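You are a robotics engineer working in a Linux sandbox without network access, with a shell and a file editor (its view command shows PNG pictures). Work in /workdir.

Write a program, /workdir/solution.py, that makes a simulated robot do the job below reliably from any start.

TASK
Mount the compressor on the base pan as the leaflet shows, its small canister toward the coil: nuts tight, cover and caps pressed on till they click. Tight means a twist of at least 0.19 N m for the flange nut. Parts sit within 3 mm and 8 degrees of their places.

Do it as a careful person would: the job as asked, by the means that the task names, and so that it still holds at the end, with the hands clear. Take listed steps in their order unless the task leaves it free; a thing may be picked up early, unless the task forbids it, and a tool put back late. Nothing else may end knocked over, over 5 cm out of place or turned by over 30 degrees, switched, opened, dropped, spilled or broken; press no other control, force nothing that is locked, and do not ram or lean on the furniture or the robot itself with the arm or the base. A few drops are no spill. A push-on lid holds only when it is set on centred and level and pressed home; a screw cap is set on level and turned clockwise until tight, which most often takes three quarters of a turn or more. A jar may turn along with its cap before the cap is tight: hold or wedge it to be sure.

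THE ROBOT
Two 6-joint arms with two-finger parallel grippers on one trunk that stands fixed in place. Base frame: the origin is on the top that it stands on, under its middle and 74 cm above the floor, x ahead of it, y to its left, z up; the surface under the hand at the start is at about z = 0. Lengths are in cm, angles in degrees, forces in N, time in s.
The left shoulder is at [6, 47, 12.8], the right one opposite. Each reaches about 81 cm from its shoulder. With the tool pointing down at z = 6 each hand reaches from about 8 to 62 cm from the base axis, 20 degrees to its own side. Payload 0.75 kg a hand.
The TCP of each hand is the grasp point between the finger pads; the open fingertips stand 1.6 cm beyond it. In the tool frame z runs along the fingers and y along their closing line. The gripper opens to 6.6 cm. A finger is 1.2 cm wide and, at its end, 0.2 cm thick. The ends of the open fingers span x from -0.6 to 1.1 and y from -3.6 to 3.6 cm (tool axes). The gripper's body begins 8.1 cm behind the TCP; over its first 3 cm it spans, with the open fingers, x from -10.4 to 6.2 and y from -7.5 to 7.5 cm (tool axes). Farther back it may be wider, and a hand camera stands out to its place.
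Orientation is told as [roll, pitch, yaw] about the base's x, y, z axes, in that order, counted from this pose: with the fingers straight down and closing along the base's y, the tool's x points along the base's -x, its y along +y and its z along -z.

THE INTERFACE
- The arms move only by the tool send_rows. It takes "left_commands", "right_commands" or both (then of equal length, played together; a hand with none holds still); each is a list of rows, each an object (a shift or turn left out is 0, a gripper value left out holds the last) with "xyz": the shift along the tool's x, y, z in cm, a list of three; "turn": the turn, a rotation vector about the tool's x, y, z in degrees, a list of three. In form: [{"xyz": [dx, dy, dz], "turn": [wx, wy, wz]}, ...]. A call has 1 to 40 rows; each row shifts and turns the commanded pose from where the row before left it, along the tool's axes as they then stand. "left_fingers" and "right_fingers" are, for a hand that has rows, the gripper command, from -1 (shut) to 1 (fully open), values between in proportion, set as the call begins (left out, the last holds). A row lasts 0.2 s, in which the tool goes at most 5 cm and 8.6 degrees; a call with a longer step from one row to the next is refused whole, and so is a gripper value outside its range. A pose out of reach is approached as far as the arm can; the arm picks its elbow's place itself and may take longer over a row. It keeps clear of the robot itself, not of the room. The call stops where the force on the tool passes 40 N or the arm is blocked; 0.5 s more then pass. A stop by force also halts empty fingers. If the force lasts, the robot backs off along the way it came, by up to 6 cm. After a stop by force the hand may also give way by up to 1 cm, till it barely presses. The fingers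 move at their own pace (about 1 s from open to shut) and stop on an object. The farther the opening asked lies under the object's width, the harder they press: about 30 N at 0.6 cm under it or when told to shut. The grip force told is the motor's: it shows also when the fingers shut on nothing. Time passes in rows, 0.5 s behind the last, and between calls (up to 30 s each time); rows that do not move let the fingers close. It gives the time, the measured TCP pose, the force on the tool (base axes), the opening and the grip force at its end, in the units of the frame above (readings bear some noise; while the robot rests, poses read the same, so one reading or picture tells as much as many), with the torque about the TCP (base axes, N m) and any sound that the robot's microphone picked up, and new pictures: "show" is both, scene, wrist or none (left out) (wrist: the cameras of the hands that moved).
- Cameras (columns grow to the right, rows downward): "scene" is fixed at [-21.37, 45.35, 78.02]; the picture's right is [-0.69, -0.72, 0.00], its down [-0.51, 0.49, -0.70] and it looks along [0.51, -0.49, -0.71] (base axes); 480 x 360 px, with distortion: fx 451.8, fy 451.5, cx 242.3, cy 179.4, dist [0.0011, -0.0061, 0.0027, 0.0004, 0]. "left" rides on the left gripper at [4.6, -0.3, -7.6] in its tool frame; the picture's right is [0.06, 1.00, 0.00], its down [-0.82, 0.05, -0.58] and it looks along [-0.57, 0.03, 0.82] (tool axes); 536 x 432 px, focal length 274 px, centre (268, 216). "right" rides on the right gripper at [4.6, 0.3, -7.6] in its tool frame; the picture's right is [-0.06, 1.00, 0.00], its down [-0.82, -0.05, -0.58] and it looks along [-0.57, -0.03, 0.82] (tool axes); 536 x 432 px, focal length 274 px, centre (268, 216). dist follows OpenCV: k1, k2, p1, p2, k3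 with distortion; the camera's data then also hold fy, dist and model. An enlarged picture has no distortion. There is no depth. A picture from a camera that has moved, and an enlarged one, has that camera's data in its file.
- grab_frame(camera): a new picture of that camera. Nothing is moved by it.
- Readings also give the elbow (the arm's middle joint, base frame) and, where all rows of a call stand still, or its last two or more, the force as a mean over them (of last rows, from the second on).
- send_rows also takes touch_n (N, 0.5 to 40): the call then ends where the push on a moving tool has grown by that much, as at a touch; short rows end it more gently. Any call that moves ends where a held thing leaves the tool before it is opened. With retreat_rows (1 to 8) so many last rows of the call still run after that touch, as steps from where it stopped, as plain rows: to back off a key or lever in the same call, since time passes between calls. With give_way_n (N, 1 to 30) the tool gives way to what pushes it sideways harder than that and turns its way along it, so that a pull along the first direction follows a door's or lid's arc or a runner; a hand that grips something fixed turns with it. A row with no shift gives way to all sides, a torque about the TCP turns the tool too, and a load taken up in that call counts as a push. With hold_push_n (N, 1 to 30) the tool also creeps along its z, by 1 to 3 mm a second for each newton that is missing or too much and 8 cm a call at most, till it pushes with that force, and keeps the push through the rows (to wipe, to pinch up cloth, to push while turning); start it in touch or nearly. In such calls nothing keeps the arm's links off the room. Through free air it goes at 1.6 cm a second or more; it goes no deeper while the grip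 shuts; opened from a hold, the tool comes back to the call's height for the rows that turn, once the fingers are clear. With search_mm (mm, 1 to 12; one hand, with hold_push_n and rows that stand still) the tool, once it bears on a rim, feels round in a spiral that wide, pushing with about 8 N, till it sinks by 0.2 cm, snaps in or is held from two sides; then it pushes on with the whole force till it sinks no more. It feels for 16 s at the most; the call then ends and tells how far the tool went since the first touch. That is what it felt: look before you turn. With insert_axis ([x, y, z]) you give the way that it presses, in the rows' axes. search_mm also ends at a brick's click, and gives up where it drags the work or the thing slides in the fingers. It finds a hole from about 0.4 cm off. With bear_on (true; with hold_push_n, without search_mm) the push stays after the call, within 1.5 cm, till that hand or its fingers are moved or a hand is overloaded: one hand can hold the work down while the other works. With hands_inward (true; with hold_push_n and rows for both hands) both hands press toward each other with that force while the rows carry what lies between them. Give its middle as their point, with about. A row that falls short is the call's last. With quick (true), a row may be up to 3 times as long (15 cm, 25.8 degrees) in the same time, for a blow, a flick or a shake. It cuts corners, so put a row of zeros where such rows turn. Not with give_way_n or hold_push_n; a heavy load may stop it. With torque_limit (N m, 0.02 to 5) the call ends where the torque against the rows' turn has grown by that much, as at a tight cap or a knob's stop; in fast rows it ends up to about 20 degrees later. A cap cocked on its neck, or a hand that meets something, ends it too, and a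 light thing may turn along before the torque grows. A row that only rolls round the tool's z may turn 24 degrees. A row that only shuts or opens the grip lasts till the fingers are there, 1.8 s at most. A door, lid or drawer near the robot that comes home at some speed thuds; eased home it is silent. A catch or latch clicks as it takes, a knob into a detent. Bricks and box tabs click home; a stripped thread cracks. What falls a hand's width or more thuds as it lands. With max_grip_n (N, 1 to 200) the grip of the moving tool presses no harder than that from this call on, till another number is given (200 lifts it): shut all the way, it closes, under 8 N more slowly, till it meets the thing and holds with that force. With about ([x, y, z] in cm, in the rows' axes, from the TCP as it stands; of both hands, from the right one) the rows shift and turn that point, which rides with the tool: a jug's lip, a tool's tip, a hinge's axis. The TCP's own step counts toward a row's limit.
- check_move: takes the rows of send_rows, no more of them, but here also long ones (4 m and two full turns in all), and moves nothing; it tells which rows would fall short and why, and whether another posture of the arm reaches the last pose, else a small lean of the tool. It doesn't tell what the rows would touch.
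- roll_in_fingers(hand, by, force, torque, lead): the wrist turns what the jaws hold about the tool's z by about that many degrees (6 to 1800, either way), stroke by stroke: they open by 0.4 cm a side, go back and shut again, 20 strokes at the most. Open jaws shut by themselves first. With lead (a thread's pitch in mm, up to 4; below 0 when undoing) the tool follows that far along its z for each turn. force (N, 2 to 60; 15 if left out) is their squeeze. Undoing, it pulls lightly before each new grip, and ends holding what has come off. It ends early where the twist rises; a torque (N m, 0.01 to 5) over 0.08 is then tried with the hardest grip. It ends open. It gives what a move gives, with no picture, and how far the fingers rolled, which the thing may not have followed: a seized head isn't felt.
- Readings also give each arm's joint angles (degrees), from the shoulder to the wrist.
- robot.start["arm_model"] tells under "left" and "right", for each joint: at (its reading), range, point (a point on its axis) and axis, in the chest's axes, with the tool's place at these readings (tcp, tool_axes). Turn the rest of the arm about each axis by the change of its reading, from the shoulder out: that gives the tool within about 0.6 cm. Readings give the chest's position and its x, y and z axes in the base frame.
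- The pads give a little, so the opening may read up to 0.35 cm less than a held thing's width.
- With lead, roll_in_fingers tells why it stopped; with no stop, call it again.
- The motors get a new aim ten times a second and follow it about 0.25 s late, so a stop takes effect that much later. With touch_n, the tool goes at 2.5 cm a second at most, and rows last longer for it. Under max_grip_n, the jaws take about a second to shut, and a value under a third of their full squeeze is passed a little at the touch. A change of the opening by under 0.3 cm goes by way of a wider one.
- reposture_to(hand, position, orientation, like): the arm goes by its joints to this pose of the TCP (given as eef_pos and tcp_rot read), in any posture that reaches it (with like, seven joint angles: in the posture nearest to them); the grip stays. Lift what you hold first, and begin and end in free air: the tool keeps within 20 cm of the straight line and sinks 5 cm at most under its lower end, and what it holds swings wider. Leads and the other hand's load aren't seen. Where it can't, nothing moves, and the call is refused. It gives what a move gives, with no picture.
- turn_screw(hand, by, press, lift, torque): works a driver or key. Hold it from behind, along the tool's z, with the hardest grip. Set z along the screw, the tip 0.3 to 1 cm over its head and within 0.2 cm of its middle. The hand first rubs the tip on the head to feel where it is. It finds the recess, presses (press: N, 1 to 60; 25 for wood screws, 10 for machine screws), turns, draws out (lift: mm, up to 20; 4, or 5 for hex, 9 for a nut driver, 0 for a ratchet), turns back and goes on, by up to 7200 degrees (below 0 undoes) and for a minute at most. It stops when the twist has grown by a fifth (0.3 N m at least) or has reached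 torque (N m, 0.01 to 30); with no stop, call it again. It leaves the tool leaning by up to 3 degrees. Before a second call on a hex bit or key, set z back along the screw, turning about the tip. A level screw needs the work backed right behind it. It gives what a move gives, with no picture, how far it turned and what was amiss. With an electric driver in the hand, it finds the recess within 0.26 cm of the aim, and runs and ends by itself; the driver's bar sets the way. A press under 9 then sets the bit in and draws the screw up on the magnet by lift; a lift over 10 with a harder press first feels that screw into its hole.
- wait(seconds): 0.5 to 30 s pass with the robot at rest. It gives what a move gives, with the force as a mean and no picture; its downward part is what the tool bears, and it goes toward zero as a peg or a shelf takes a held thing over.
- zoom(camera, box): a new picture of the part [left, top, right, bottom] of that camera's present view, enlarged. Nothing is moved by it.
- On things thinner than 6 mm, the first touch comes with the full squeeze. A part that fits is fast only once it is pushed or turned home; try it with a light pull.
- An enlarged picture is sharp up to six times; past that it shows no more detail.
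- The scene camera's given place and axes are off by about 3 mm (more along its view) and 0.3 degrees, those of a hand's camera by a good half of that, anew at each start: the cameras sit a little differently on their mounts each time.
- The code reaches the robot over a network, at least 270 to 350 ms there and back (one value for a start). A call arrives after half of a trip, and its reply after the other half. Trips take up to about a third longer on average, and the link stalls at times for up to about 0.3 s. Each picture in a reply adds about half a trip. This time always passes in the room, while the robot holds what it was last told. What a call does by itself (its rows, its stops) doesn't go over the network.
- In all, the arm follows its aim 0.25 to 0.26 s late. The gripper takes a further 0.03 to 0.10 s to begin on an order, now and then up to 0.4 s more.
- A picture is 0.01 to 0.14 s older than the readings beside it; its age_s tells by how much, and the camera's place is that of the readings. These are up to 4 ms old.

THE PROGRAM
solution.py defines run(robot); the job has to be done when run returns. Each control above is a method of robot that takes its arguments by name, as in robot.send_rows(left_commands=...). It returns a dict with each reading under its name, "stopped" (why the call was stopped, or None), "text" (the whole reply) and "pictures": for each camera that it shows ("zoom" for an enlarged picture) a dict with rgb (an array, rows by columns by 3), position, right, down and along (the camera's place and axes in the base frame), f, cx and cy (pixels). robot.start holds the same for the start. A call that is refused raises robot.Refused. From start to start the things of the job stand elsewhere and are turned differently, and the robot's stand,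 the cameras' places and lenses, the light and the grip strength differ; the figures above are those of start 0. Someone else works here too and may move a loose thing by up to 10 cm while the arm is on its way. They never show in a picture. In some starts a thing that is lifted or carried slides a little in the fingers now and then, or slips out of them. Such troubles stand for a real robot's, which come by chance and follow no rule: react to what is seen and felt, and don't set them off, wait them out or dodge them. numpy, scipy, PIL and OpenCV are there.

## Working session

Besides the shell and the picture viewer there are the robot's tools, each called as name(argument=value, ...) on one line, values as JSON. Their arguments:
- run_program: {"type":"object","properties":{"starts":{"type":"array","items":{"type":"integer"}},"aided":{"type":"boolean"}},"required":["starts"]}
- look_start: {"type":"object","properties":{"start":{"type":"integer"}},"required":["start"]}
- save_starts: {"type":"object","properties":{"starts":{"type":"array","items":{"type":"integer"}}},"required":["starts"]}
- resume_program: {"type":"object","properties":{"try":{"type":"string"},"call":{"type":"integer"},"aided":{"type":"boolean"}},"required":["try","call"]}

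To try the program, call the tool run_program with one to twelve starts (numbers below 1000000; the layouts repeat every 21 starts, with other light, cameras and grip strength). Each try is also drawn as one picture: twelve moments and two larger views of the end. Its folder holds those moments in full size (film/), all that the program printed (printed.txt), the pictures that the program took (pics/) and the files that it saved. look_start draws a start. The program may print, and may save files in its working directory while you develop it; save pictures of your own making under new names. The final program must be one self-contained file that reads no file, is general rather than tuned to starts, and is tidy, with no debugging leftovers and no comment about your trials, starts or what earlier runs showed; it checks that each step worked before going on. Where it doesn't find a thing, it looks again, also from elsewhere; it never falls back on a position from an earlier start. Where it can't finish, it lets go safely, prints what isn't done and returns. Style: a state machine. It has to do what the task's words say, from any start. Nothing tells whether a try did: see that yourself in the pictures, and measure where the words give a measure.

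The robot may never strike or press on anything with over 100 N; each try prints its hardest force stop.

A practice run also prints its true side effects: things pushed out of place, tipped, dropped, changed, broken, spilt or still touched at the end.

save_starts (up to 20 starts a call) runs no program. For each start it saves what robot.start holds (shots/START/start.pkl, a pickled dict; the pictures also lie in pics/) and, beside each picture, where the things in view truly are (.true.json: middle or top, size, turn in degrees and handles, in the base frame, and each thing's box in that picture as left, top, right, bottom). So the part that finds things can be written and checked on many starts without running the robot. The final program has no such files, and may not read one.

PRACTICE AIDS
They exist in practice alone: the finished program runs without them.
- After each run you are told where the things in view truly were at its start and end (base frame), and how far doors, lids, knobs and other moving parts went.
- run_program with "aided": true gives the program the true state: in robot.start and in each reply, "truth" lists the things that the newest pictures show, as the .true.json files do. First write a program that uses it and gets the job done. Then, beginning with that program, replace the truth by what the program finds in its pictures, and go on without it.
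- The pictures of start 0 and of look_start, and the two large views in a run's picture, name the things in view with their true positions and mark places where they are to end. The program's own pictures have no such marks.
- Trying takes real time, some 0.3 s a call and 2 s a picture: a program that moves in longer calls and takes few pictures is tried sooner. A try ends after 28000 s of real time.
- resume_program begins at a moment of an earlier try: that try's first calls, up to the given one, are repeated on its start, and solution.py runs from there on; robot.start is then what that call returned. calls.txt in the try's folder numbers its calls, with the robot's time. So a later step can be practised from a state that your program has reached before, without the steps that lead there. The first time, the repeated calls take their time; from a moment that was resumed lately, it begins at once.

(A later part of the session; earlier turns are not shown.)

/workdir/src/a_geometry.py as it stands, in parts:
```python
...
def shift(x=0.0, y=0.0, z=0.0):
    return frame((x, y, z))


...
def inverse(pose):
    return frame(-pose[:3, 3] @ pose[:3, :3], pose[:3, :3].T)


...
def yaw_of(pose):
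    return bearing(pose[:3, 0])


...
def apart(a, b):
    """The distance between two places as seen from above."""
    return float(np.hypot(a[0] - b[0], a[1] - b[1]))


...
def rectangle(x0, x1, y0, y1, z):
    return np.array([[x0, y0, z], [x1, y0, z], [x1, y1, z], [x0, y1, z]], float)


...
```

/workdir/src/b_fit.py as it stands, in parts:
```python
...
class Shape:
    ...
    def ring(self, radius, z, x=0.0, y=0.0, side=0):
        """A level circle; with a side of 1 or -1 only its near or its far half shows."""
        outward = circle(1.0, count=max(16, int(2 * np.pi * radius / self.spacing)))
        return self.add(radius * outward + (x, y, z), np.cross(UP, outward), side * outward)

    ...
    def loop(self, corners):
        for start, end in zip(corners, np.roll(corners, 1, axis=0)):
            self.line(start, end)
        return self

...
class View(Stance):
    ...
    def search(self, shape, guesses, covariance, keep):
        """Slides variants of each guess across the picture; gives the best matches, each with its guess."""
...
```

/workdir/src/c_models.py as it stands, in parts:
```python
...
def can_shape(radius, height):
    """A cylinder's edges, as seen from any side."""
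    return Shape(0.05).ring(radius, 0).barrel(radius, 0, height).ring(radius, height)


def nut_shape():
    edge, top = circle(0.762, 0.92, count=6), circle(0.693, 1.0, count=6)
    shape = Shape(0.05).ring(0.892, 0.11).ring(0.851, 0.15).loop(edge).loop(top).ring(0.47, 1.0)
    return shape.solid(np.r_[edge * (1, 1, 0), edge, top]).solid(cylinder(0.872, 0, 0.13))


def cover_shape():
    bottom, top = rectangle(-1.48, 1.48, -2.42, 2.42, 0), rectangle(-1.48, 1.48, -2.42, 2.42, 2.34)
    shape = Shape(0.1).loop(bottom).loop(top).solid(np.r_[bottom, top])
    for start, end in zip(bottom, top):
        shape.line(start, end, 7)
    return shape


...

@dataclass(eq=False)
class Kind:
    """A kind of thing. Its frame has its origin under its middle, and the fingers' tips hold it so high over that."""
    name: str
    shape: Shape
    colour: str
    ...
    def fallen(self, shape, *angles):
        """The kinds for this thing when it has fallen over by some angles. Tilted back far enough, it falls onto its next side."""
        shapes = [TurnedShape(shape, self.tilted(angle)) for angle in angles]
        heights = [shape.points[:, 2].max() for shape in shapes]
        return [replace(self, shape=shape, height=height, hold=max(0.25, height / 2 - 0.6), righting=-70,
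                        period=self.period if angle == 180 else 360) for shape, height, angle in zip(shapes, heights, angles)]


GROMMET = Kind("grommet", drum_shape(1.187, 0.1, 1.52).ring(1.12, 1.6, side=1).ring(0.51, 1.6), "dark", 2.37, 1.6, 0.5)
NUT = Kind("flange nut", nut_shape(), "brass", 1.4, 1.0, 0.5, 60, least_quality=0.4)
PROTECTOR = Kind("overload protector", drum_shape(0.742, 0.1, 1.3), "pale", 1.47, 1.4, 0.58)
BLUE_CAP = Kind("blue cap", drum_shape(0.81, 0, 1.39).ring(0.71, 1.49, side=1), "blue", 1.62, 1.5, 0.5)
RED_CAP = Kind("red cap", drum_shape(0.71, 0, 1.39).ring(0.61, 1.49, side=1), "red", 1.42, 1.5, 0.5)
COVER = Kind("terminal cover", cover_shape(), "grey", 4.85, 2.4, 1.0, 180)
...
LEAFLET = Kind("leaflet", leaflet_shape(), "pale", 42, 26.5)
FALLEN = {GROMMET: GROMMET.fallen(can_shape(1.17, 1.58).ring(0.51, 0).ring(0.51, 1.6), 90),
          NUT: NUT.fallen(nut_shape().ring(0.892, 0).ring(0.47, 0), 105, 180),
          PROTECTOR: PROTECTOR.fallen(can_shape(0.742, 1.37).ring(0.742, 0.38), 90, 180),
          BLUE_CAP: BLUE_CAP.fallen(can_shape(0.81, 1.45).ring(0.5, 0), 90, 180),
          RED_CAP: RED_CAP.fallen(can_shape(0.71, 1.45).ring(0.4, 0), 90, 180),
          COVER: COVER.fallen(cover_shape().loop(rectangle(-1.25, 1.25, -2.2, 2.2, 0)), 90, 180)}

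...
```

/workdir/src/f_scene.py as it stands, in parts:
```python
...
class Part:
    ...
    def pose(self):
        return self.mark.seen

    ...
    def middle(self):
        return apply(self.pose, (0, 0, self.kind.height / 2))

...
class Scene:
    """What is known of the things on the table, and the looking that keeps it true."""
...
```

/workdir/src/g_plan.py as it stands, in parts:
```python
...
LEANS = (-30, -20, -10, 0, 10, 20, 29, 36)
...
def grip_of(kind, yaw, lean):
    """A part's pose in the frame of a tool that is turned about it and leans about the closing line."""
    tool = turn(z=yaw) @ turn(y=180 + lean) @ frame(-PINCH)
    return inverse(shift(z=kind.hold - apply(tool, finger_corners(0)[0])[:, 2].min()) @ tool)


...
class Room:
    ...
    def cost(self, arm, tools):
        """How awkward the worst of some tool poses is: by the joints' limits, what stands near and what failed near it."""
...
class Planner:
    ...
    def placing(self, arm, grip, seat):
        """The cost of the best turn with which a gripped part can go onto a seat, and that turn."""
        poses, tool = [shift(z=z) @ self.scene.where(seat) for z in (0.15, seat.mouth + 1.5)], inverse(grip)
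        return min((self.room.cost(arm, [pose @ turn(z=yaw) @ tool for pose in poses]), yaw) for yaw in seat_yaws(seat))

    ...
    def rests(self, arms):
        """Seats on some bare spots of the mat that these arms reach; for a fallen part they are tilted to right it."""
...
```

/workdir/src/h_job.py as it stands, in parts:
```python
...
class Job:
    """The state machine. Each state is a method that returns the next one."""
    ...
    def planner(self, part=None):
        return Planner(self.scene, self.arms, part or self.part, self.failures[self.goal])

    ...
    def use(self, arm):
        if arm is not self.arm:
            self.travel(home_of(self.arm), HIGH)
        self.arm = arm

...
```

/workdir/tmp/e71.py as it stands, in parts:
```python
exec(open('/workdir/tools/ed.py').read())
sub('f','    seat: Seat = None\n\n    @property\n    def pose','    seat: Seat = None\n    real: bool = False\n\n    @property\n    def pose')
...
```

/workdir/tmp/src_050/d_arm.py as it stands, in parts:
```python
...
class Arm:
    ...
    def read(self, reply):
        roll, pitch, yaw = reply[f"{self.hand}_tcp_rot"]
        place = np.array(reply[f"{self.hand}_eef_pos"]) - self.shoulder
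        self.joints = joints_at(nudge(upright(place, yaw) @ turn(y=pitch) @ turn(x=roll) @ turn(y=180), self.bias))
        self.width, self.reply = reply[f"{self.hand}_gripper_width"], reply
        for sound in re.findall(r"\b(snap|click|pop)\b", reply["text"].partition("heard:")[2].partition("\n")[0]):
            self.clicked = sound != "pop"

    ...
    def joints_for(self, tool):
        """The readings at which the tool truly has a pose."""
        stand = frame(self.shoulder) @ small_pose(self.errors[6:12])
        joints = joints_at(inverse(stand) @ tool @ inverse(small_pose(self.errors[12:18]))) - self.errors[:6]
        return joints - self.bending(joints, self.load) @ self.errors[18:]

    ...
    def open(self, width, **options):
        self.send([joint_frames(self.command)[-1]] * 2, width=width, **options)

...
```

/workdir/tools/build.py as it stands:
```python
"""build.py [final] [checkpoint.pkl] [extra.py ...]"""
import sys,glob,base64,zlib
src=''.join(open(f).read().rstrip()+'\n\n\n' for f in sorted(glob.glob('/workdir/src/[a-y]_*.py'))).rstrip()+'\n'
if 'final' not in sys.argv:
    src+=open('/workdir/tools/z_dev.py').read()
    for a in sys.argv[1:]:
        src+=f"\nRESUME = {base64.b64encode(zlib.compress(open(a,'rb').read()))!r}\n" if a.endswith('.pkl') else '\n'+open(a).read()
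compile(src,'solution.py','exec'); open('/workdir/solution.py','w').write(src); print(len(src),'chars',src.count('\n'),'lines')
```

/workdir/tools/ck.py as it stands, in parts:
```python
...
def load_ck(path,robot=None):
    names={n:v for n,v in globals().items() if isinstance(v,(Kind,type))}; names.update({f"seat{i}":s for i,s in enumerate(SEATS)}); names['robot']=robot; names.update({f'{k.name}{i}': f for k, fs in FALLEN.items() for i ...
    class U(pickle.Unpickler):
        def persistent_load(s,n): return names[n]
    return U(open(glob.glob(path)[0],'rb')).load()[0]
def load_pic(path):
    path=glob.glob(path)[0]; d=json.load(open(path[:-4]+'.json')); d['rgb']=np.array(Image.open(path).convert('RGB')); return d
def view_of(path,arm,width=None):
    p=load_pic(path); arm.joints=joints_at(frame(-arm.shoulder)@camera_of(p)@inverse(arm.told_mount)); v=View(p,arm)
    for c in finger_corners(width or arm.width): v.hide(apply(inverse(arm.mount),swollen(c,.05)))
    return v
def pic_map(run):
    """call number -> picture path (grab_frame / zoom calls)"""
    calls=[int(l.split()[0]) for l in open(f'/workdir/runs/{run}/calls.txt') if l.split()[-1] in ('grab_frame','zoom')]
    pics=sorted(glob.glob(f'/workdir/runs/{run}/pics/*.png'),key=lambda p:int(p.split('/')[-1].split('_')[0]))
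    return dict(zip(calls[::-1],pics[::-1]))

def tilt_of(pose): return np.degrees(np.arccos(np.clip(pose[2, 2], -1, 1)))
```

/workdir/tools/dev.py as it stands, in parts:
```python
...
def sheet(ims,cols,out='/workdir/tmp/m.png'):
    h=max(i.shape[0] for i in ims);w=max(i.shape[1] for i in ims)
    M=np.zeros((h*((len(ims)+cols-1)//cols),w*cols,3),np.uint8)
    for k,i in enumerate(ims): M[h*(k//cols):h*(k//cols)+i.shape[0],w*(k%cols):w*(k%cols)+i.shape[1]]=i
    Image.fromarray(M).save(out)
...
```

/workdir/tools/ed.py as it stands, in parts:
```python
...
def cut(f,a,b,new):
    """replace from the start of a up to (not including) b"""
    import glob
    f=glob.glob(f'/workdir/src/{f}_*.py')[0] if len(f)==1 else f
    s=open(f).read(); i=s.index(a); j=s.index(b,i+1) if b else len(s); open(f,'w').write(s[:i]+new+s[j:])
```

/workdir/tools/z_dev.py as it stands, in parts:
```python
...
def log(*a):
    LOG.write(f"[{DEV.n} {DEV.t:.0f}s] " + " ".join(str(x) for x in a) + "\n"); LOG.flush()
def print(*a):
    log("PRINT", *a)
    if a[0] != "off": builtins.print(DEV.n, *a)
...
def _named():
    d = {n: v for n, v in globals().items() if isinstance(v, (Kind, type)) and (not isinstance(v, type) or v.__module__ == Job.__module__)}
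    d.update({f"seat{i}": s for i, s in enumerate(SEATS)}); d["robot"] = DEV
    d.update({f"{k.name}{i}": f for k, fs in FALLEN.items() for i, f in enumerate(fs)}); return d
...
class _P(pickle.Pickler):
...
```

View /workdir/tmp/m.png

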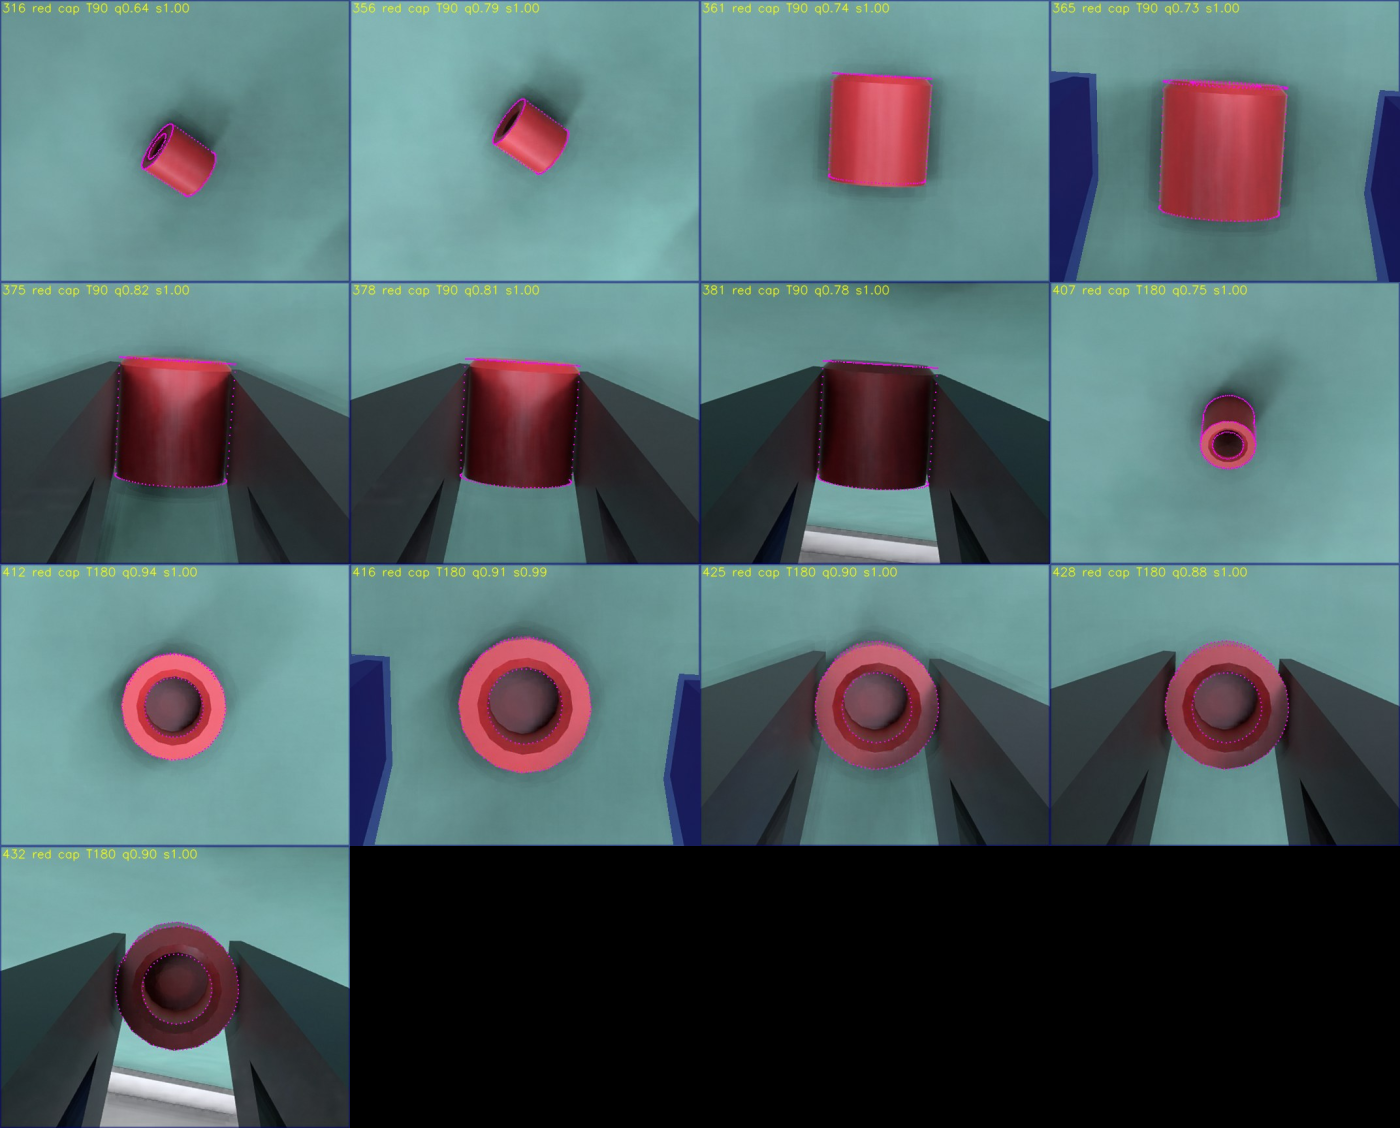

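```bash
cd /workdir && cat tools/dev.py; cat > tmp/r1.py <<'E'
exec(open('/workdir/tools/ck.py').read())
job=load_ck('runs/051_start1/ck_0316_choose.pkl')
print([(p.kind.name,p.kind.righting,p.middle.round(1)) for p in job.scene.parts])
E
python3 tmp/r1.py; ls runs/051_start1 | grep -E 'inspect' | tr '\n' ' '; grep -E 'STATE (park|inspect)|PRINT' runs/051_start1/log.txt | wc -l; grep DROP runs/050_*/log.txt | grep -v 'tilt [0-9] ' 
```

```text
import sys,glob,pickle
for f in sorted(glob.glob('/workdir/src/[a-y]_*.py')): exec(compile(open(f).read(),f,'exec'))
np.set_printoptions(suppress=True,precision=3,linewidth=170)
from PIL import Image
def campose(pic):
    U,_,V=np.linalg.svd(np.array([pic['right'],pic['down'],pic['along']]).T)
    return frame(pic['position'],U@V)
def draw(view,items,scale=1,text=None):
    im=np.ascontiguousarray(view.rgb.clip(0,255).astype(np.uint8)); im[view.clear==0]=im[view.clear==0]//2+np.array([0,0,60],np.uint8)
    im=cv2.resize(im,None,fx=scale,fy=scale,interpolation=cv2.INTER_CUBIC)
    for k,(s,p) in enumerate(items):
        for u in view.trace(s,p)[1]:
            x,y=np.floor((u+.5)*scale).astype(int)
            if 0<=x<im.shape[1] and 0<=y<im.shape[0]: im[y:y+2,x:x+2]=[(255,255,0),(255,0,255),(0,255,255)][k%3]
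    if text: cv2.putText(im,text,(3,14),0,.45,(255,255,0),1,cv2.LINE_AA)
    return im
def sheet(ims,cols,out='/workdir/tmp/m.png'):
    h=max(i.shape[0] for i in ims);w=max(i.shape[1] for i in ims)
    M=np.zeros((h*((len(ims)+cols-1)//cols),w*cols,3),np.uint8)
    for k,i in enumerate(ims): M[h*(k//cols):h*(k//cols)+i.shape[0],w*(k%cols):w*(k%cols)+i.shape[1]]=i
    Image.fromarray(M).save(out)
def onplane(pic,u,z):
    C=campose(pic); d=C[:3,:3]@np.array([(u[0]-pic['cx'])/pic['f'],(u[1]-pic['cy'])/pic['f'],1]); return C[:3,3]+d*(z-C[2,3])/d[2]
def plot(series,w=1500,h=170,title=''):
    im=np.full((h,w,3),255,np.uint8); lo=min(np.min(s) for s in series); hi=max(np.max(s) for s in series)+1e-9
    for s,c in zip(series,[(200,0,0),(0,0,220),(0,150,0),(0,0,0)]):
        P=np.c_[np.linspace(5,w-5,len(s)),h-6-(np.array(s)-lo)/(hi-lo)*(h-12)].round().astype(np.int32); cv2.polylines(im,[P],False,c,1,cv2.LINE_AA)
        for p in P: cv2.circle(im,tuple(p),1,c,-1)
    cv2.putText(im,f'{title} {lo:.2f}..{hi:.2f}',(3,14),0,.45,(0,0,0),1,cv2.LINE_AA); im[-1]=0
    return im
[('base pan', 0.0, array([30.6,  0.7,  4.1])), ('leaflet', 0.0, array([54.9, -9.2, 13. ])), ('nut driver', 0.0, array([ 32.9, -38.7,   8.9])), ('nut rack', 0.0, array([ 23.8, -24.6,   0.8])), ('compressor', 0.0, array([29.7, 26. ,  6.4])), ('terminal cover', 0.0, array([27.3, 52.4,  1.2])), ('grommet', 0.0, array([ 29.2, -26.4,   0.8])), ('grommet', 0.0, array([  6. , -17.1,   0.8])), ('grommet', 0.0, array([ 16.5, -24.3,   0.8])), ('flange nut', 0.0, array([ 46.8, -48.2,   0.5])), ('flange nut', 0.0, array([ 47.5, -32.5,   0.5])), ('flange nut', 0.0, array([ 42.8, -18.4,   0.5])), ('overload protector', 0.0, array([53.3, 62.4,  0.7])), ('blue cap', 0.0, array([52.6, 47. ,  0.8])), ('red cap', -70, array([40.1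, 31.2,  0.7]))]
ck_0301_inspect.pkl ck_0341_inspect.pkl ck_0392_inspect.pkl ck_0444_inspect.pkl ck_0495_inspect.pkl ck_0547_inspect.pkl ck_0602_inspect.pkl ck_0659_inspect.pkl ck_0714_inspect.pkl ck_0772_inspect.pkl ck_0830_inspect.pkl ck_0887_inspect.pkl ck_0943_inspect.pkl ck_0999_inspect.pkl ck_1057_inspect.pkl ck_1114_inspect.pkl 47
runs/050_start1/log.txt:[238 513s] DROP terminal cover 7 [27.3, 52.4, 1.2] tilt 180 off 13.7
runs/050_start1/log.txt:[296 623s] DROP red cap 18 [40.5, 30.7, 0.7] tilt 90 off 7.0
runs/050_start13/log.txt:[151 318s] DROP grommet 18 [28.6, -15.1, 1.1] tilt 90 off 10.8
runs/050_start13/log.txt:[207 440s] DROP overload protector 18 [49.8, 10.3, -73.2] tilt 90 off 39.8
runs/050_start2/log.txt:[158 344s] DROP grommet 10 [38.3, -39.5, 0.8] tilt 180 off 8.5
runs/050_start2/log.txt:[186 401s] DROP grommet 18 [56.5, -34.7, 1.1] tilt 90 off 10.6
runs/050_start8/log.txt:[157 340s] DROP grommet 18 [49.8, -36.1, 1.1] tilt 90 off 5.4
runs/050_start8/log.txt:[213 460s] DROP overload protector 7 [59.2, 52.8, 0.8] tilt 90 off 9.2
```

```bash
cd /workdir && cat > tmp/r1.py <<'E'
exec(open('/workdir/tools/ck.py').read())
job=load_ck('runs/051_start1/ck_0316_choose.pkl')
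part=job.scene.parts[-1]; pl=job.planner(part)
arm=job.arms[0]
for yaw in (0,180):
  for lean in LEANS:
    g=grip_of(part.kind,yaw,lean); t=part.pose@inverse(g)
    c=pl.room.cost(arm,[t,shift(z=3)@t])
    r=min(pl.placing(arm,g,rest)[0] for rest in pl.rests([arm]))
    print(yaw,lean,round(c,2),arm.joints_for(t).round(0),round(r,2))
ims=[]
for r,ns in (('050_start1',(238,296)),('050_start13',(151,)),('050_start2',(158,186)),('050_start8',(157,213))):
    pm=pic_map(r)
    for n in ns:
        k=min(c for c in pm if c>n); ims.append(load_pic(pm[k])['rgb'][66:366,118:418])
sheet(ims,4)
E
python3 tmp/r1.py
```

```text
0 -30 0.82 [-23.  34.  86.  -4.  88. 163.] inf
0 -20 0.9 [-24.  27.  95.  -2.  76. 162.] inf
0 -10 inf [-26.  21. 104.   1.  64. 159.] inf
0 0 inf [-28.  16. 112.   4.  51. 156.] inf
0 10 inf [-30.  11. 120.  11.  39. 149.] inf
0 20 inf [-32.   7. 128.  23.  27. 136.] 0.43
0 29 inf [-35.   6. 134.  48.  18. 110.] 0.41
0 36 inf [-37.   6. 139.  81.  16.  75.] 0.38
180 -30 inf [-35.   6. 134.  50.  18. -72.] 0.39
180 -20 inf [-32.   8. 127.  22.  27. -42.] inf
180 -10 inf [-29.  12. 119.  10.  39. -30.] inf
180 0 inf [-27.  16. 111.   4.  51. -24.] inf
180 10 0.97 [-25.  22. 102.   1.  64. -20.] inf
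180 20 0.79 [-24.  28.  94.  -2.  76. -18.] inf
180 29 0.78 [-23.  34.  86.  -4.  86. -17.] inf
180 36 0.78 [-22.  39.  79.  -5.  95. -17.] inf
```

View /workdir/tmp/m.png

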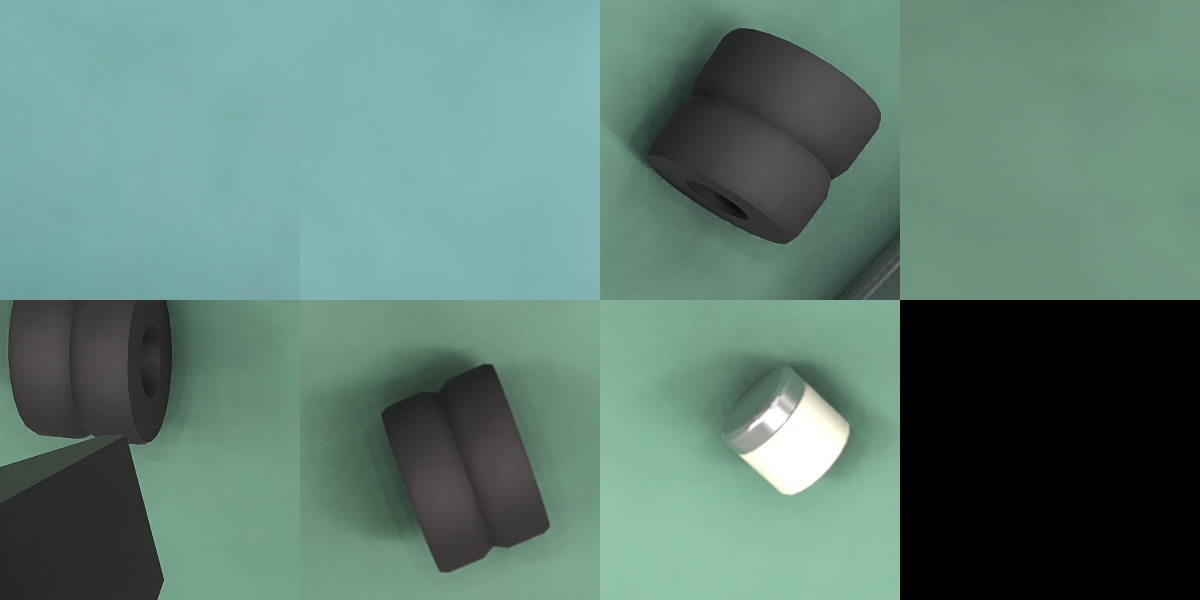

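```bash
cd /workdir && cat > exp/insp.py <<'E'
MAXSET = 12
LIST = None
def choose(self):
    global LIST
    if LIST is None:
        LIST = [p for p in self.scene.parts if p.kind in FALLEN]
        LIST.sort(key=lambda p: -p.middle[1])
    if not LIST: return None
    self.part = LIST.pop(0)
    self.use(self.arms[int(self.part.middle[1] < 0)])
    return self.inspect
Job.choose = choose
def find_any_way_up(self, views, part):
    c = [t for t in DEV.truth if part.kind.name.split()[-1] in t["name"] and part.kind.name.split()[0] in t["name"]]
    t = min(c, key=lambda t: apart(t["centre"], part.middle)) if c else None
    log("INSP", part.kind.name, part.middle, len(views), t and (t["centre"], t["yaw"], t["tilt"]))
    for v in views: v.rgb = v.rgb.astype(np.uint8); v.smooth = None
    with open(f"insp_{DEV.n:04d}.pkl", "wb") as f:
        p = _P(f); p.names = {id(v): n for n, v in _named().items()}; p.dump(((self, views, part, t),))
    return True
Scene.find_any_way_up = find_any_way_up
E
python3 tools/build.py runs/050_start1/ck_0298_choose.pkl exp/insp.py; ls runs/050_start8/*302*
```

```text
330292 chars 2162 lines
runs/050_start8/ck_0302_choose.pkl
```

resume_program(try="050_start1", call=298, aided=true)

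```text
start 1: the program ran to its end; ended at 988 s after 160 calls; force stops 0; side effects: none; picture: runs/052_start1/film.png
truly, at the start (base frame, cm): compressor middle [29.8, 25.1, 6.4], turned -49.0 degrees; rubber grommet middle [30.0, -28.4, 0.8], turned 36.0 degrees; rubber grommet middle [8.8, -3.0, 0.8], turned -43.0 degrees; rubber grommet middle [16.6, -24.7, 0.8], turned -34.0 degrees; overload protector middle [36.2, 38.0, 0.7], turned -98.0 degrees; flange nut middle [14.6, -15.2, 0.5], turned -160.0 degrees; flange nut middle [13.8, -33.0, 0.5], turned 160.0 degrees; flange nut middle [37.9, -21.7, 0.5], turned 175.0 degrees; terminal cover middle [45.6, 28.0, 1.2], turned 99.0 degrees; red pipe cap middle [47.2, 10.7, 0.8], turned -160.0 degrees; blue pipe cap middle [44.8, 36.4, 0.8], turned -168.0 degrees; base pan middle [31.0, 0.0, 3.9], turned -90.0 degrees; leaflet middle [64.1, -7.9, 13.3], turned -84.0 degrees; nut driver middle [33.0, -39.0, 9.3], turned -90.0 degrees
truly, at the end (base frame, cm): compressor middle [29.8, 25.1, 6.4], turned -49.0 degrees; rubber grommet middle [29.2, -26.4, 0.8], turned 41.0 degrees; rubber grommet middle [6.0, -17.1, 0.8], turned 46.0 degrees; rubber grommet middle [16.6, -24.7, 0.8], turned -34.0 degrees; flange nut middle [47.5, -32.5, 0.5], turned 120.0 degrees; flange nut middle [42.8, -18.4, 0.5], turned 126.0 degrees; flange nut middle [46.8, -48.2, 0.5], turned 82.0 degrees; terminal cover middle [27.3, 52.4, 1.2], turned 102.0 degrees; red pipe cap middle [40.5, 30.7, 0.7], turned -95.0 degrees; blue pipe cap middle [52.6, 47.0, 0.8], turned -143.0 degrees; nut driver middle [33.0, -39.0, 9.3], turned -90.0 degrees; leaflet middle [64.1, -7.9, 13.3], turned -84.0 degrees
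```

```bash
cd /workdir && grep -E 'INSP|PRINT' runs/052_start1/log.txt; python3 tools/build.py runs/050_start8/ck_0302_choose.pkl exp/insp.py
```

```text
[313 656s] INSP overload protector [53.3 62.4  0.7] 5 ([53.3, 62.4, 0.7], -128.0, 0)
[329 690s] INSP terminal cover [27.3 52.4  1.2] 5 ([27.3, 52.4, 1.2], 102.0, 180)
[345 725s] INSP blue cap [52.6  47.    0.75] 5 ([52.6, 47.0, 0.8], -143.0, 0)
[361 761s] INSP red cap [40.5  30.7   0.75] 5 ([40.5, 30.7, 0.7], -95.0, 90)
[378 810s] INSP grommet [  6.  -17.1   0.8] 5 ([6.0, -17.1, 0.8], 46.0, 0)
[394 847s] INSP flange nut [ 42.8 -18.4   0.5] 5 ([42.8, -18.4, 0.5], 126.0, 0)
[410 882s] INSP grommet [ 16.48 -24.35   0.8 ] 5 ([16.6, -24.7, 0.8], -34.0, 0)
[426 918s] INSP grommet [ 29.2 -26.4   0.8] 5 ([29.2, -26.4, 0.8], 41.0, 0)
[442 952s] INSP flange nut [ 47.5 -32.5   0.5] 5 ([47.5, -32.5, 0.5], 120.0, 0)
[458 987s] INSP flange nut [ 46.8 -48.2   0.5] 5 ([46.8, -48.2, 0.5], 82.0, 0)
329784 chars 2162 lines
```

resume_program(try="050_start8", call=302, aided=true)

```text
start 8: the program ran to its end; ended at 972 s after 157 calls; force stops 0; side effects: none; picture: runs/053_start8/film.png
truly, at the start (base frame, cm): compressor middle [29.0, 24.8, 6.4], turned -174.0 degrees; rubber grommet middle [14.2, -3.3, 0.8], turned -8.0 degrees; rubber grommet middle [13.5, -29.0, 0.8], turned 123.0 degrees; rubber grommet middle [9.4, -18.3, 0.8], turned -144.0 degrees; overload protector middle [18.1, 41.0, 0.7], turned 86.0 degrees; flange nut middle [30.8, -20.0, 0.5], turned -156.0 degrees; flange nut middle [30.9, -33.8, 0.5], turned -163.0 degrees; flange nut middle [17.3, -17.1, 0.5], turned 56.0 degrees; terminal cover middle [11.5, 13.4, 1.2], turned -146.0 degrees; red pipe cap middle [36.8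, 38.2, 0.8], turned -4.0 degrees; blue pipe cap middle [31.7, 42.9, 0.8], turned 107.0 degrees; nut driver middle [33.0, -39.0, 9.3], turned -90.0 degrees; base pan middle [31.0, 0.0, 3.9], turned -90.0 degrees; leaflet middle [61.0, -10.7, 13.3], turned -81.0 degrees
truly, at the end (base frame, cm): compressor middle [29.0, 24.8, 6.4], turned -174.0 degrees; rubber grommet middle [49.8, -36.1, 1.1], turned -148.0 degrees; rubber grommet middle [45.9, -51.8, 0.8], turned 66.0 degrees; rubber grommet middle [9.4, -18.3, 0.8], turned -144.0 degrees; flange nut middle [35.7, -28.9, 0.5], turned -178.0 degrees; flange nut middle [34.2, -56.3, 0.5], turned 79.0 degrees; flange nut middle [53.2, -49.1, 0.5], turned -37.0 degrees; terminal cover middle [38.5, 49.2, 1.2], turned -81.0 degrees; red pipe cap middle [48.1, 33.0, 0.8], turned 5.0 degrees; blue pipe cap middle [42.0, 31.3, 0.8], turned 90.0 degrees; nut driver middle [33.0, -39.0, 9.3], turned -90.0 degrees
```

```bash
cd /workdir; grep -E 'INSP|PRINT' runs/053_start8/log.txt; cat > tmp/r2.py <<'E'
exec(open('/workdir/tools/ck.py').read())
ims=[]
for f in sorted(glob.glob('runs/05[23]*/insp*.pkl')):
    scene,views,part,t=load_ck(f)
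    if part.kind in (PROTECTOR,COVER,BLUE_CAP):
        v=[cv2.resize(v.rgb[56:376,108:428],(280,280)) for v in views]; ims+=v+[np.zeros((280,280,3),np.uint8)]*(5-len(v))
sheet(ims,5)
E
python3 tmp/r2.py
```

```text
[317 659s] INSP overload protector [59.2 52.8  0.7] 5 ([59.2, 52.8, 0.8], -36.0, 90)
[333 692s] INSP terminal cover [38.5 49.2  1.2] 5 ([38.5, 49.2, 1.2], -81.0, 0)
[349 725s] INSP red cap [48.1  33.    0.75] 5 ([48.1, 33.0, 0.8], 5.0, 0)
[365 757s] INSP blue cap [42.   31.3   0.75] 5 ([42.0, 31.3, 0.8], 90.0, 0)
[382 803s] INSP grommet [  9.53 -17.93   0.8 ] 5 ([9.4, -18.3, 0.8], -144.0, 0)
[395 840s] INSP flange nut [ 35.7 -28.9   0.5] 4 ([35.7, -28.9, 0.5], -178.0, 0)
[411 872s] INSP grommet [ 49.8 -36.1   0.8] 5 ([49.8, -36.1, 1.1], -148.0, 90)
[427 906s] INSP flange nut [ 53.2 -49.1   0.5] 5 ([53.2, -49.1, 0.5], -37.0, 0)
[443 938s] INSP grommet [ 45.9 -51.8   0.8] 5 ([45.9, -51.8, 0.8], 66.0, 0)
[459 972s] INSP flange nut [ 34.2 -56.3   0.5] 5 ([34.2, -56.3, 0.5], 79.0, 0)
```

View /workdir/tmp/m.png

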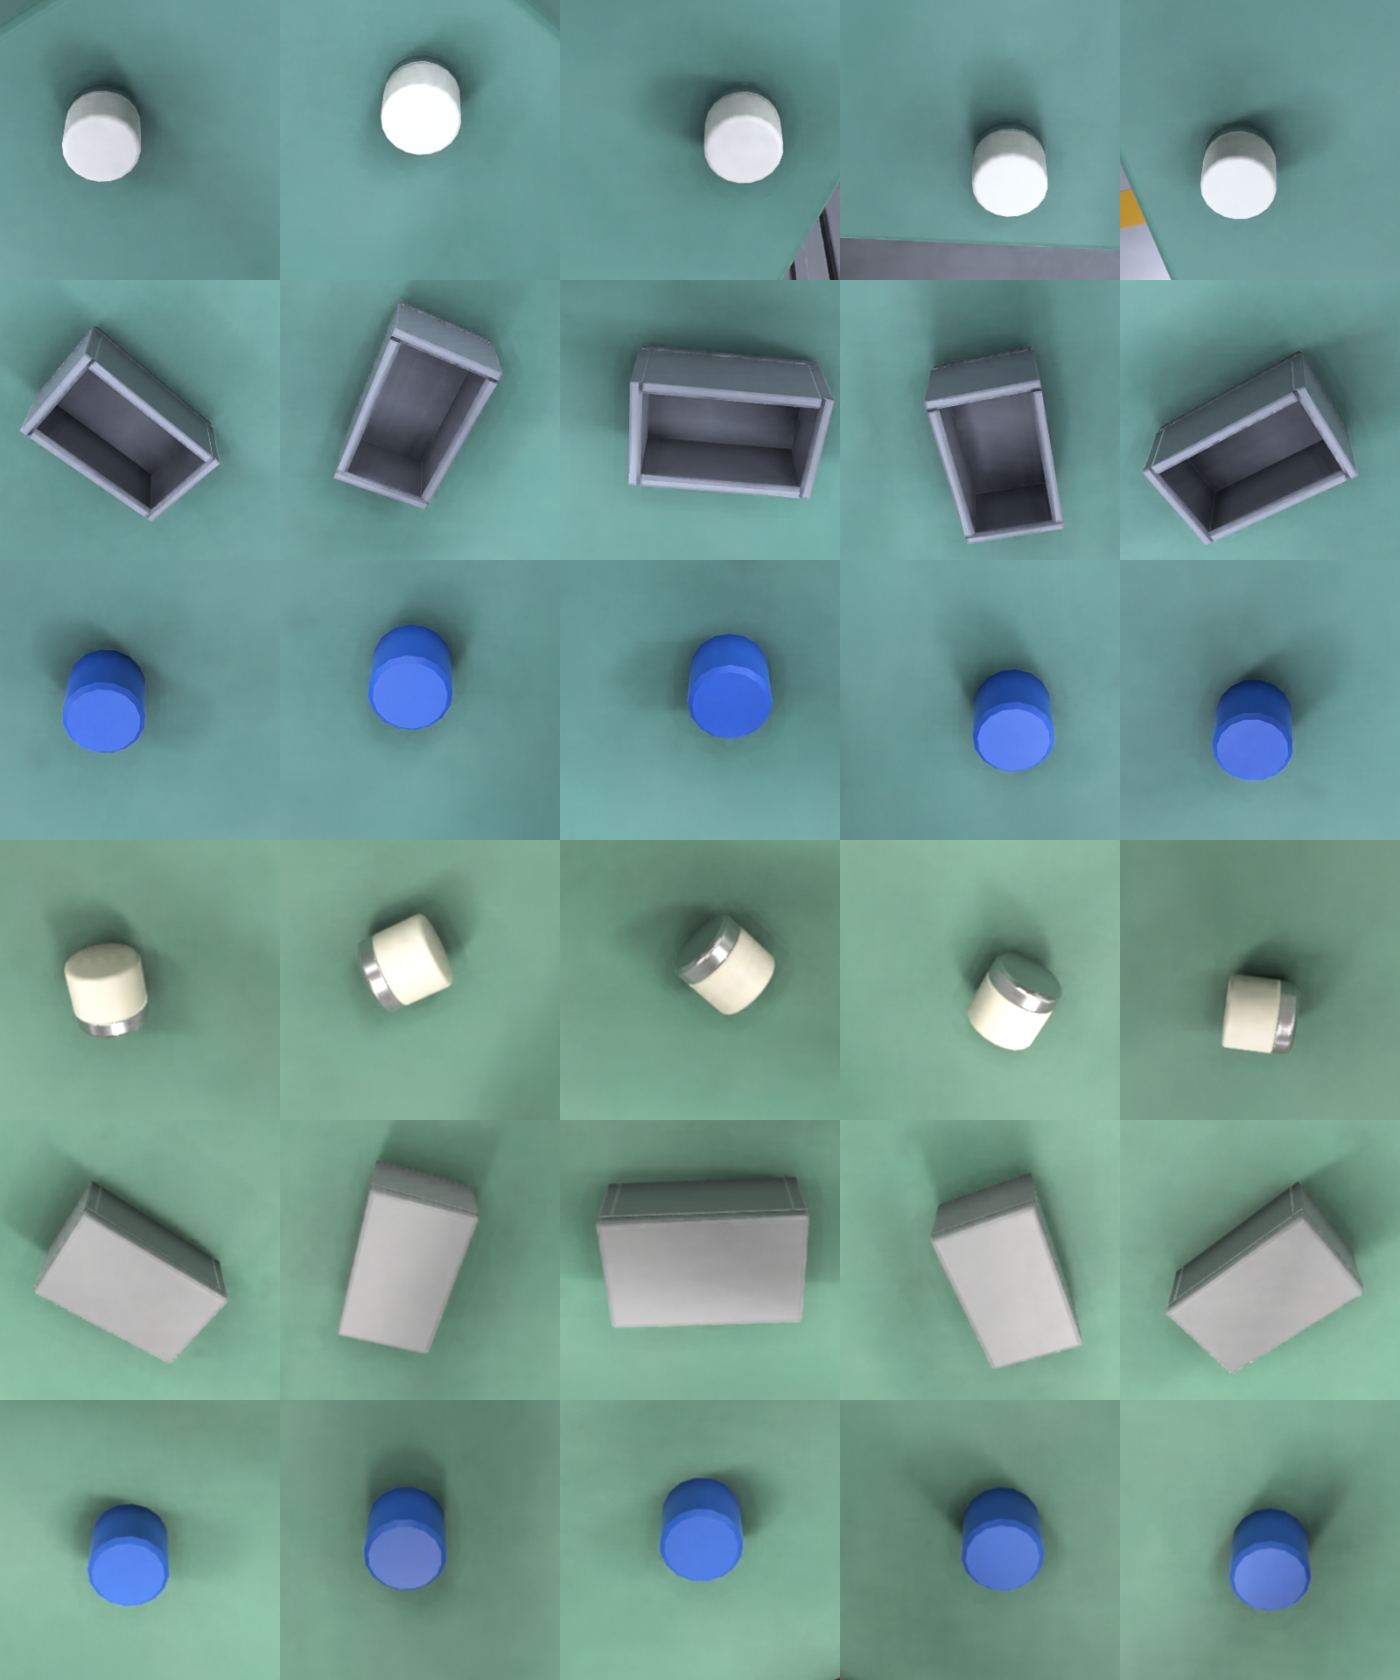

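```bash
cd /workdir && cat tools/ed.py; cat > tmp/e.py <<'E'
exec(open('tools/ed.py').read())
cut('c','FALLEN = {','\n\n\n@dataclass(eq=False)\nclass Seat','''FALLEN = {GROMMET: GROMMET.fallen(can_shape(1.17, 1.58).ring(0.51, 0).ring(0.51, 1.6), 90),
          NUT: NUT.fallen(nut_shape().ring(0.892, 0).ring(0.47, 0), 105, 180),
          PROTECTOR: PROTECTOR.fallen(can_shape(0.735, 1.37).ring(0.745, 0.4), 90, 180),
          BLUE_CAP: BLUE_CAP.fallen(can_shape(0.81, 1.43).ring(0.605, 0), 90, 180),
          RED_CAP: RED_CAP.fallen(can_shape(0.71, 1.43).ring(0.505, 0), 90, 180),
          COVER: COVER.fallen(cover_shape().loop(rectangle(-1.2, 1.2, -2.14, 2.14, 0)), 90, 180)}''')
E
python3 tmp/e.py; grep -n -A9 '^FALLEN' src/c_models.py; cat > tmp/r3.py <<'E'
exec(open('/workdir/tools/ck.py').read())
import time,re
def cases():
    for f in sorted(glob.glob('runs/05[2-9]*/insp*.pkl')):
        scene,views,part,t=load_ck(f)
        for v in views: v.rgb=v.rgb.astype(np.float32); v.smooth=cv2.GaussianBlur(v.rgb,(0,0),.8)
        yield f[5:],scene,views,part,t['tilt'],t['yaw']
    pm=pic_map('051_start1'); L=open('runs/051_start1/log.txt').read()
    for n in (301,341,392,444,495,547,602):
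        job=load_ck(f'runs/051_start1/ck_{n:04d}_inspect.pkl')
        views=[view_of(pm[c],job.arm) for c in sorted(pm) if n<c<=n+15]
        m=re.search(rf'\[{n+15} .*yaw(\S+) tilt(\d+) err',L)
        yield str(n),job.scene,views,job.part,m and m[2],m and m[1]
_max=max
def max(*a,**k):
    if 'key' in k and k['key'].__name__=='evidence':
        best={}
        for tr in a[0]:
            key=(round(tilt_of(tr.kind.shape.pose)) if isinstance(tr.kind.shape,TurnedShape) else 'up', round(yaw_of(tr.pose)/20)*20 if tr.kind.period>60 else 0)
            best[key]=_max(best.get(key,-99),round(float(k['key'](tr)),1))
        print('     ',sorted(best.items(),key=lambda x:-x[1])[:5])
    return _max(*a,**k)
for i,(name,scene,views,part,tilt,yaw) in enumerate(cases()):
    if i%2!=int(sys.argv[1]) or (sys.argv[2:] and not any(a in part.kind.name for a in sys.argv[2:])): continue
    t0=time.time(); print(name,part.kind.name,'TRUE',tilt,yaw,end=''); ok=scene.find_any_way_up(views,part)
    if not ok: print('   NOT FOUND')
E
export OMP_NUM_THREADS=1; time (python3 tmp/r3.py 0 > tmp/p1.txt 2>&1 & python3 tmp/r3.py 1 > tmp/p2.txt 2>&1; wait); cat tmp/p1.txt tmp/p2.txt | sort -k2,3
```

```text
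def sub(f,a,b,n=1):
    import glob
    f=glob.glob(f'/workdir/src/{f}_*.py')[0] if len(f)==1 else f
    s=open(f).read(); assert a in s,(f,a); open(f,'w').write(s.replace(a,b) if n==0 else s.replace(a,b,n))
def cut(f,a,b,new):
    """replace from the start of a up to (not including) b"""
    import glob
    f=glob.glob(f'/workdir/src/{f}_*.py')[0] if len(f)==1 else f
    s=open(f).read(); i=s.index(a); j=s.index(b,i+1) if b else len(s); open(f,'w').write(s[:i]+new+s[j:])
159:FALLEN = {GROMMET: GROMMET.fallen(can_shape(1.17, 1.58).ring(0.51, 0).ring(0.51, 1.6), 90),
160-          NUT: NUT.fallen(nut_shape().ring(0.892, 0).ring(0.47, 0), 105, 180),
161-          PROTECTOR: PROTECTOR.fallen(can_shape(0.735, 1.37).ring(0.745, 0.4), 90, 180),
162-          BLUE_CAP: BLUE_CAP.fallen(can_shape(0.81, 1.43).ring(0.605, 0), 90, 180),
163-          RED_CAP: RED_CAP.fallen(can_shape(0.71, 1.43).ring(0.505, 0), 90, 180),
164-          COVER: COVER.fallen(cover_shape().loop(rectangle(-1.2, 1.2, -2.14, 2.14, 0)), 90, 180)}
165-
166-
167-@dataclass(eq=False)
168-class Seat:
Still running in the background as job /tmp/bash_jobs.1000/18681bca56b9 (pid 12002).
```

```bash
cd /workdir && cat tmp/p1.txt tmp/p2.txt | sort -k2,3; cat /tmp/bash_jobs.1000/18681bca56b9/stderr
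```

```text
052_start1/insp_0345.pkl blue cap TRUE 0 -143.0      [(('up', 0), 25.1), ((180, 0), 19.6), ((90, 60), -2.5)]
053_start8/insp_0365.pkl blue cap TRUE 0 90.0      [(('up', 0), 25.1), ((180, 0), 19.1), ((90, 180), 3.1)]
052_start1/insp_0394.pkl flange nut TRUE 0 126.0      [(('up', 0), 27.6)]
052_start1/insp_0442.pkl flange nut TRUE 0 120.0      [(('up', 0), 27.4), ((180, 0), 1.3), ((105, 20), -3.1)]
052_start1/insp_0458.pkl flange nut TRUE 0 82.0      [(('up', 0), 24.3)]
053_start8/insp_0395.pkl flange nut TRUE 0 -178.0      [(('up', 0), 17.0), ((105, 40), -2.1)]
053_start8/insp_0427.pkl flange nut TRUE 0 -37.0      [(('up', 0), 18.7), ((180, 0), 3.2), ((105, -80), -3.3)]
053_start8/insp_0459.pkl flange nut TRUE 0 79.0      [(('up', 0), 19.0), ((180, 0), 1.5)]
052_start1/insp_0378.pkl grommet TRUE 0 46.0      [(('up', 0), 37.2)]
052_start1/insp_0410.pkl grommet TRUE 0 -34.0      [(('up', 0), 34.7)]
052_start1/insp_0426.pkl grommet TRUE 0 41.0      [(('up', 0), 37.6)]
053_start8/insp_0382.pkl grommet TRUE 0 -144.0      [(('up', 0), 38.3)]
053_start8/insp_0411.pkl grommet TRUE 90 -148.0      [((90, -60), 24.1), ((90, 120), 23.0)]
053_start8/insp_0443.pkl grommet TRUE 0 66.0      [(('up', 0), 36.0)]
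052_start1/insp_0313.pkl overload protector TRUE 0 -128.0      [((180, 0), 16.5), (('up', 0), 13.4)]
053_start8/insp_0317.pkl overload protector TRUE 90 -36.0      [((90, 60), 13.6)]
052_start1/insp_0361.pkl red cap TRUE 90 -95.0      [((90, 180), 22.8), ((90, 0), 17.7)]
053_start8/insp_0349.pkl red cap TRUE 0 5.0      [(('up', 0), 23.4), ((180, 0), 19.3), ((90, 40), 2.2), ((90, 0), 1.8), ((90, 120), -0.2)]
301 red cap TRUE 90 -95.0      [((90, 180), 22.8), ((90, 0), 17.5)]
341 red cap TRUE 90 -95.0      [((90, 180), 21.3), ((90, 0), 18.6)]
392 red cap TRUE 180 173.0      [((180, 0), 31.4), (('up', 0), 15.2), ((90, -100), 3.5), ((90, 40), 3.1)]
444 red cap TRUE 90 30.0      [((90, -60), 21.4), ((90, 120), 17.9)]
495 red cap TRUE 180 167.0      [((180, 0), 31.7), (('up', 0), 14.9), ((90, 0), 5.2), ((90, -100), 4.8), ((90, 40), 3.6)]
547 red cap TRUE 90 30.0      [((90, -60), 21.2), ((90, 120), 17.9)]
602 red cap TRUE 180 138.0      [((180, 0), 31.5), (('up', 0), 14.9), ((90, -140), 4.3), ((90, -80), 3.8), ((90, 0), 3.2)]
052_start1/insp_0329.pkl terminal cover TRUE 180 102.0      [((180, -160), 71.2), ((180, 20), 71.0), (('up', 20), 63.2), ((90, 20), 47.4), ((90, -160), 39.3)]
053_start8/insp_0333.pkl terminal cover TRUE 0 -81.0      [(('up', -180), 59.1), (('up', 20), 58.5), (('up', 0), 58.2), ((90, 20), 37.6), ((90, 0), 36.6)]

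real	11m31.260s
user	22m6.717s
sys	0m8.854s
```

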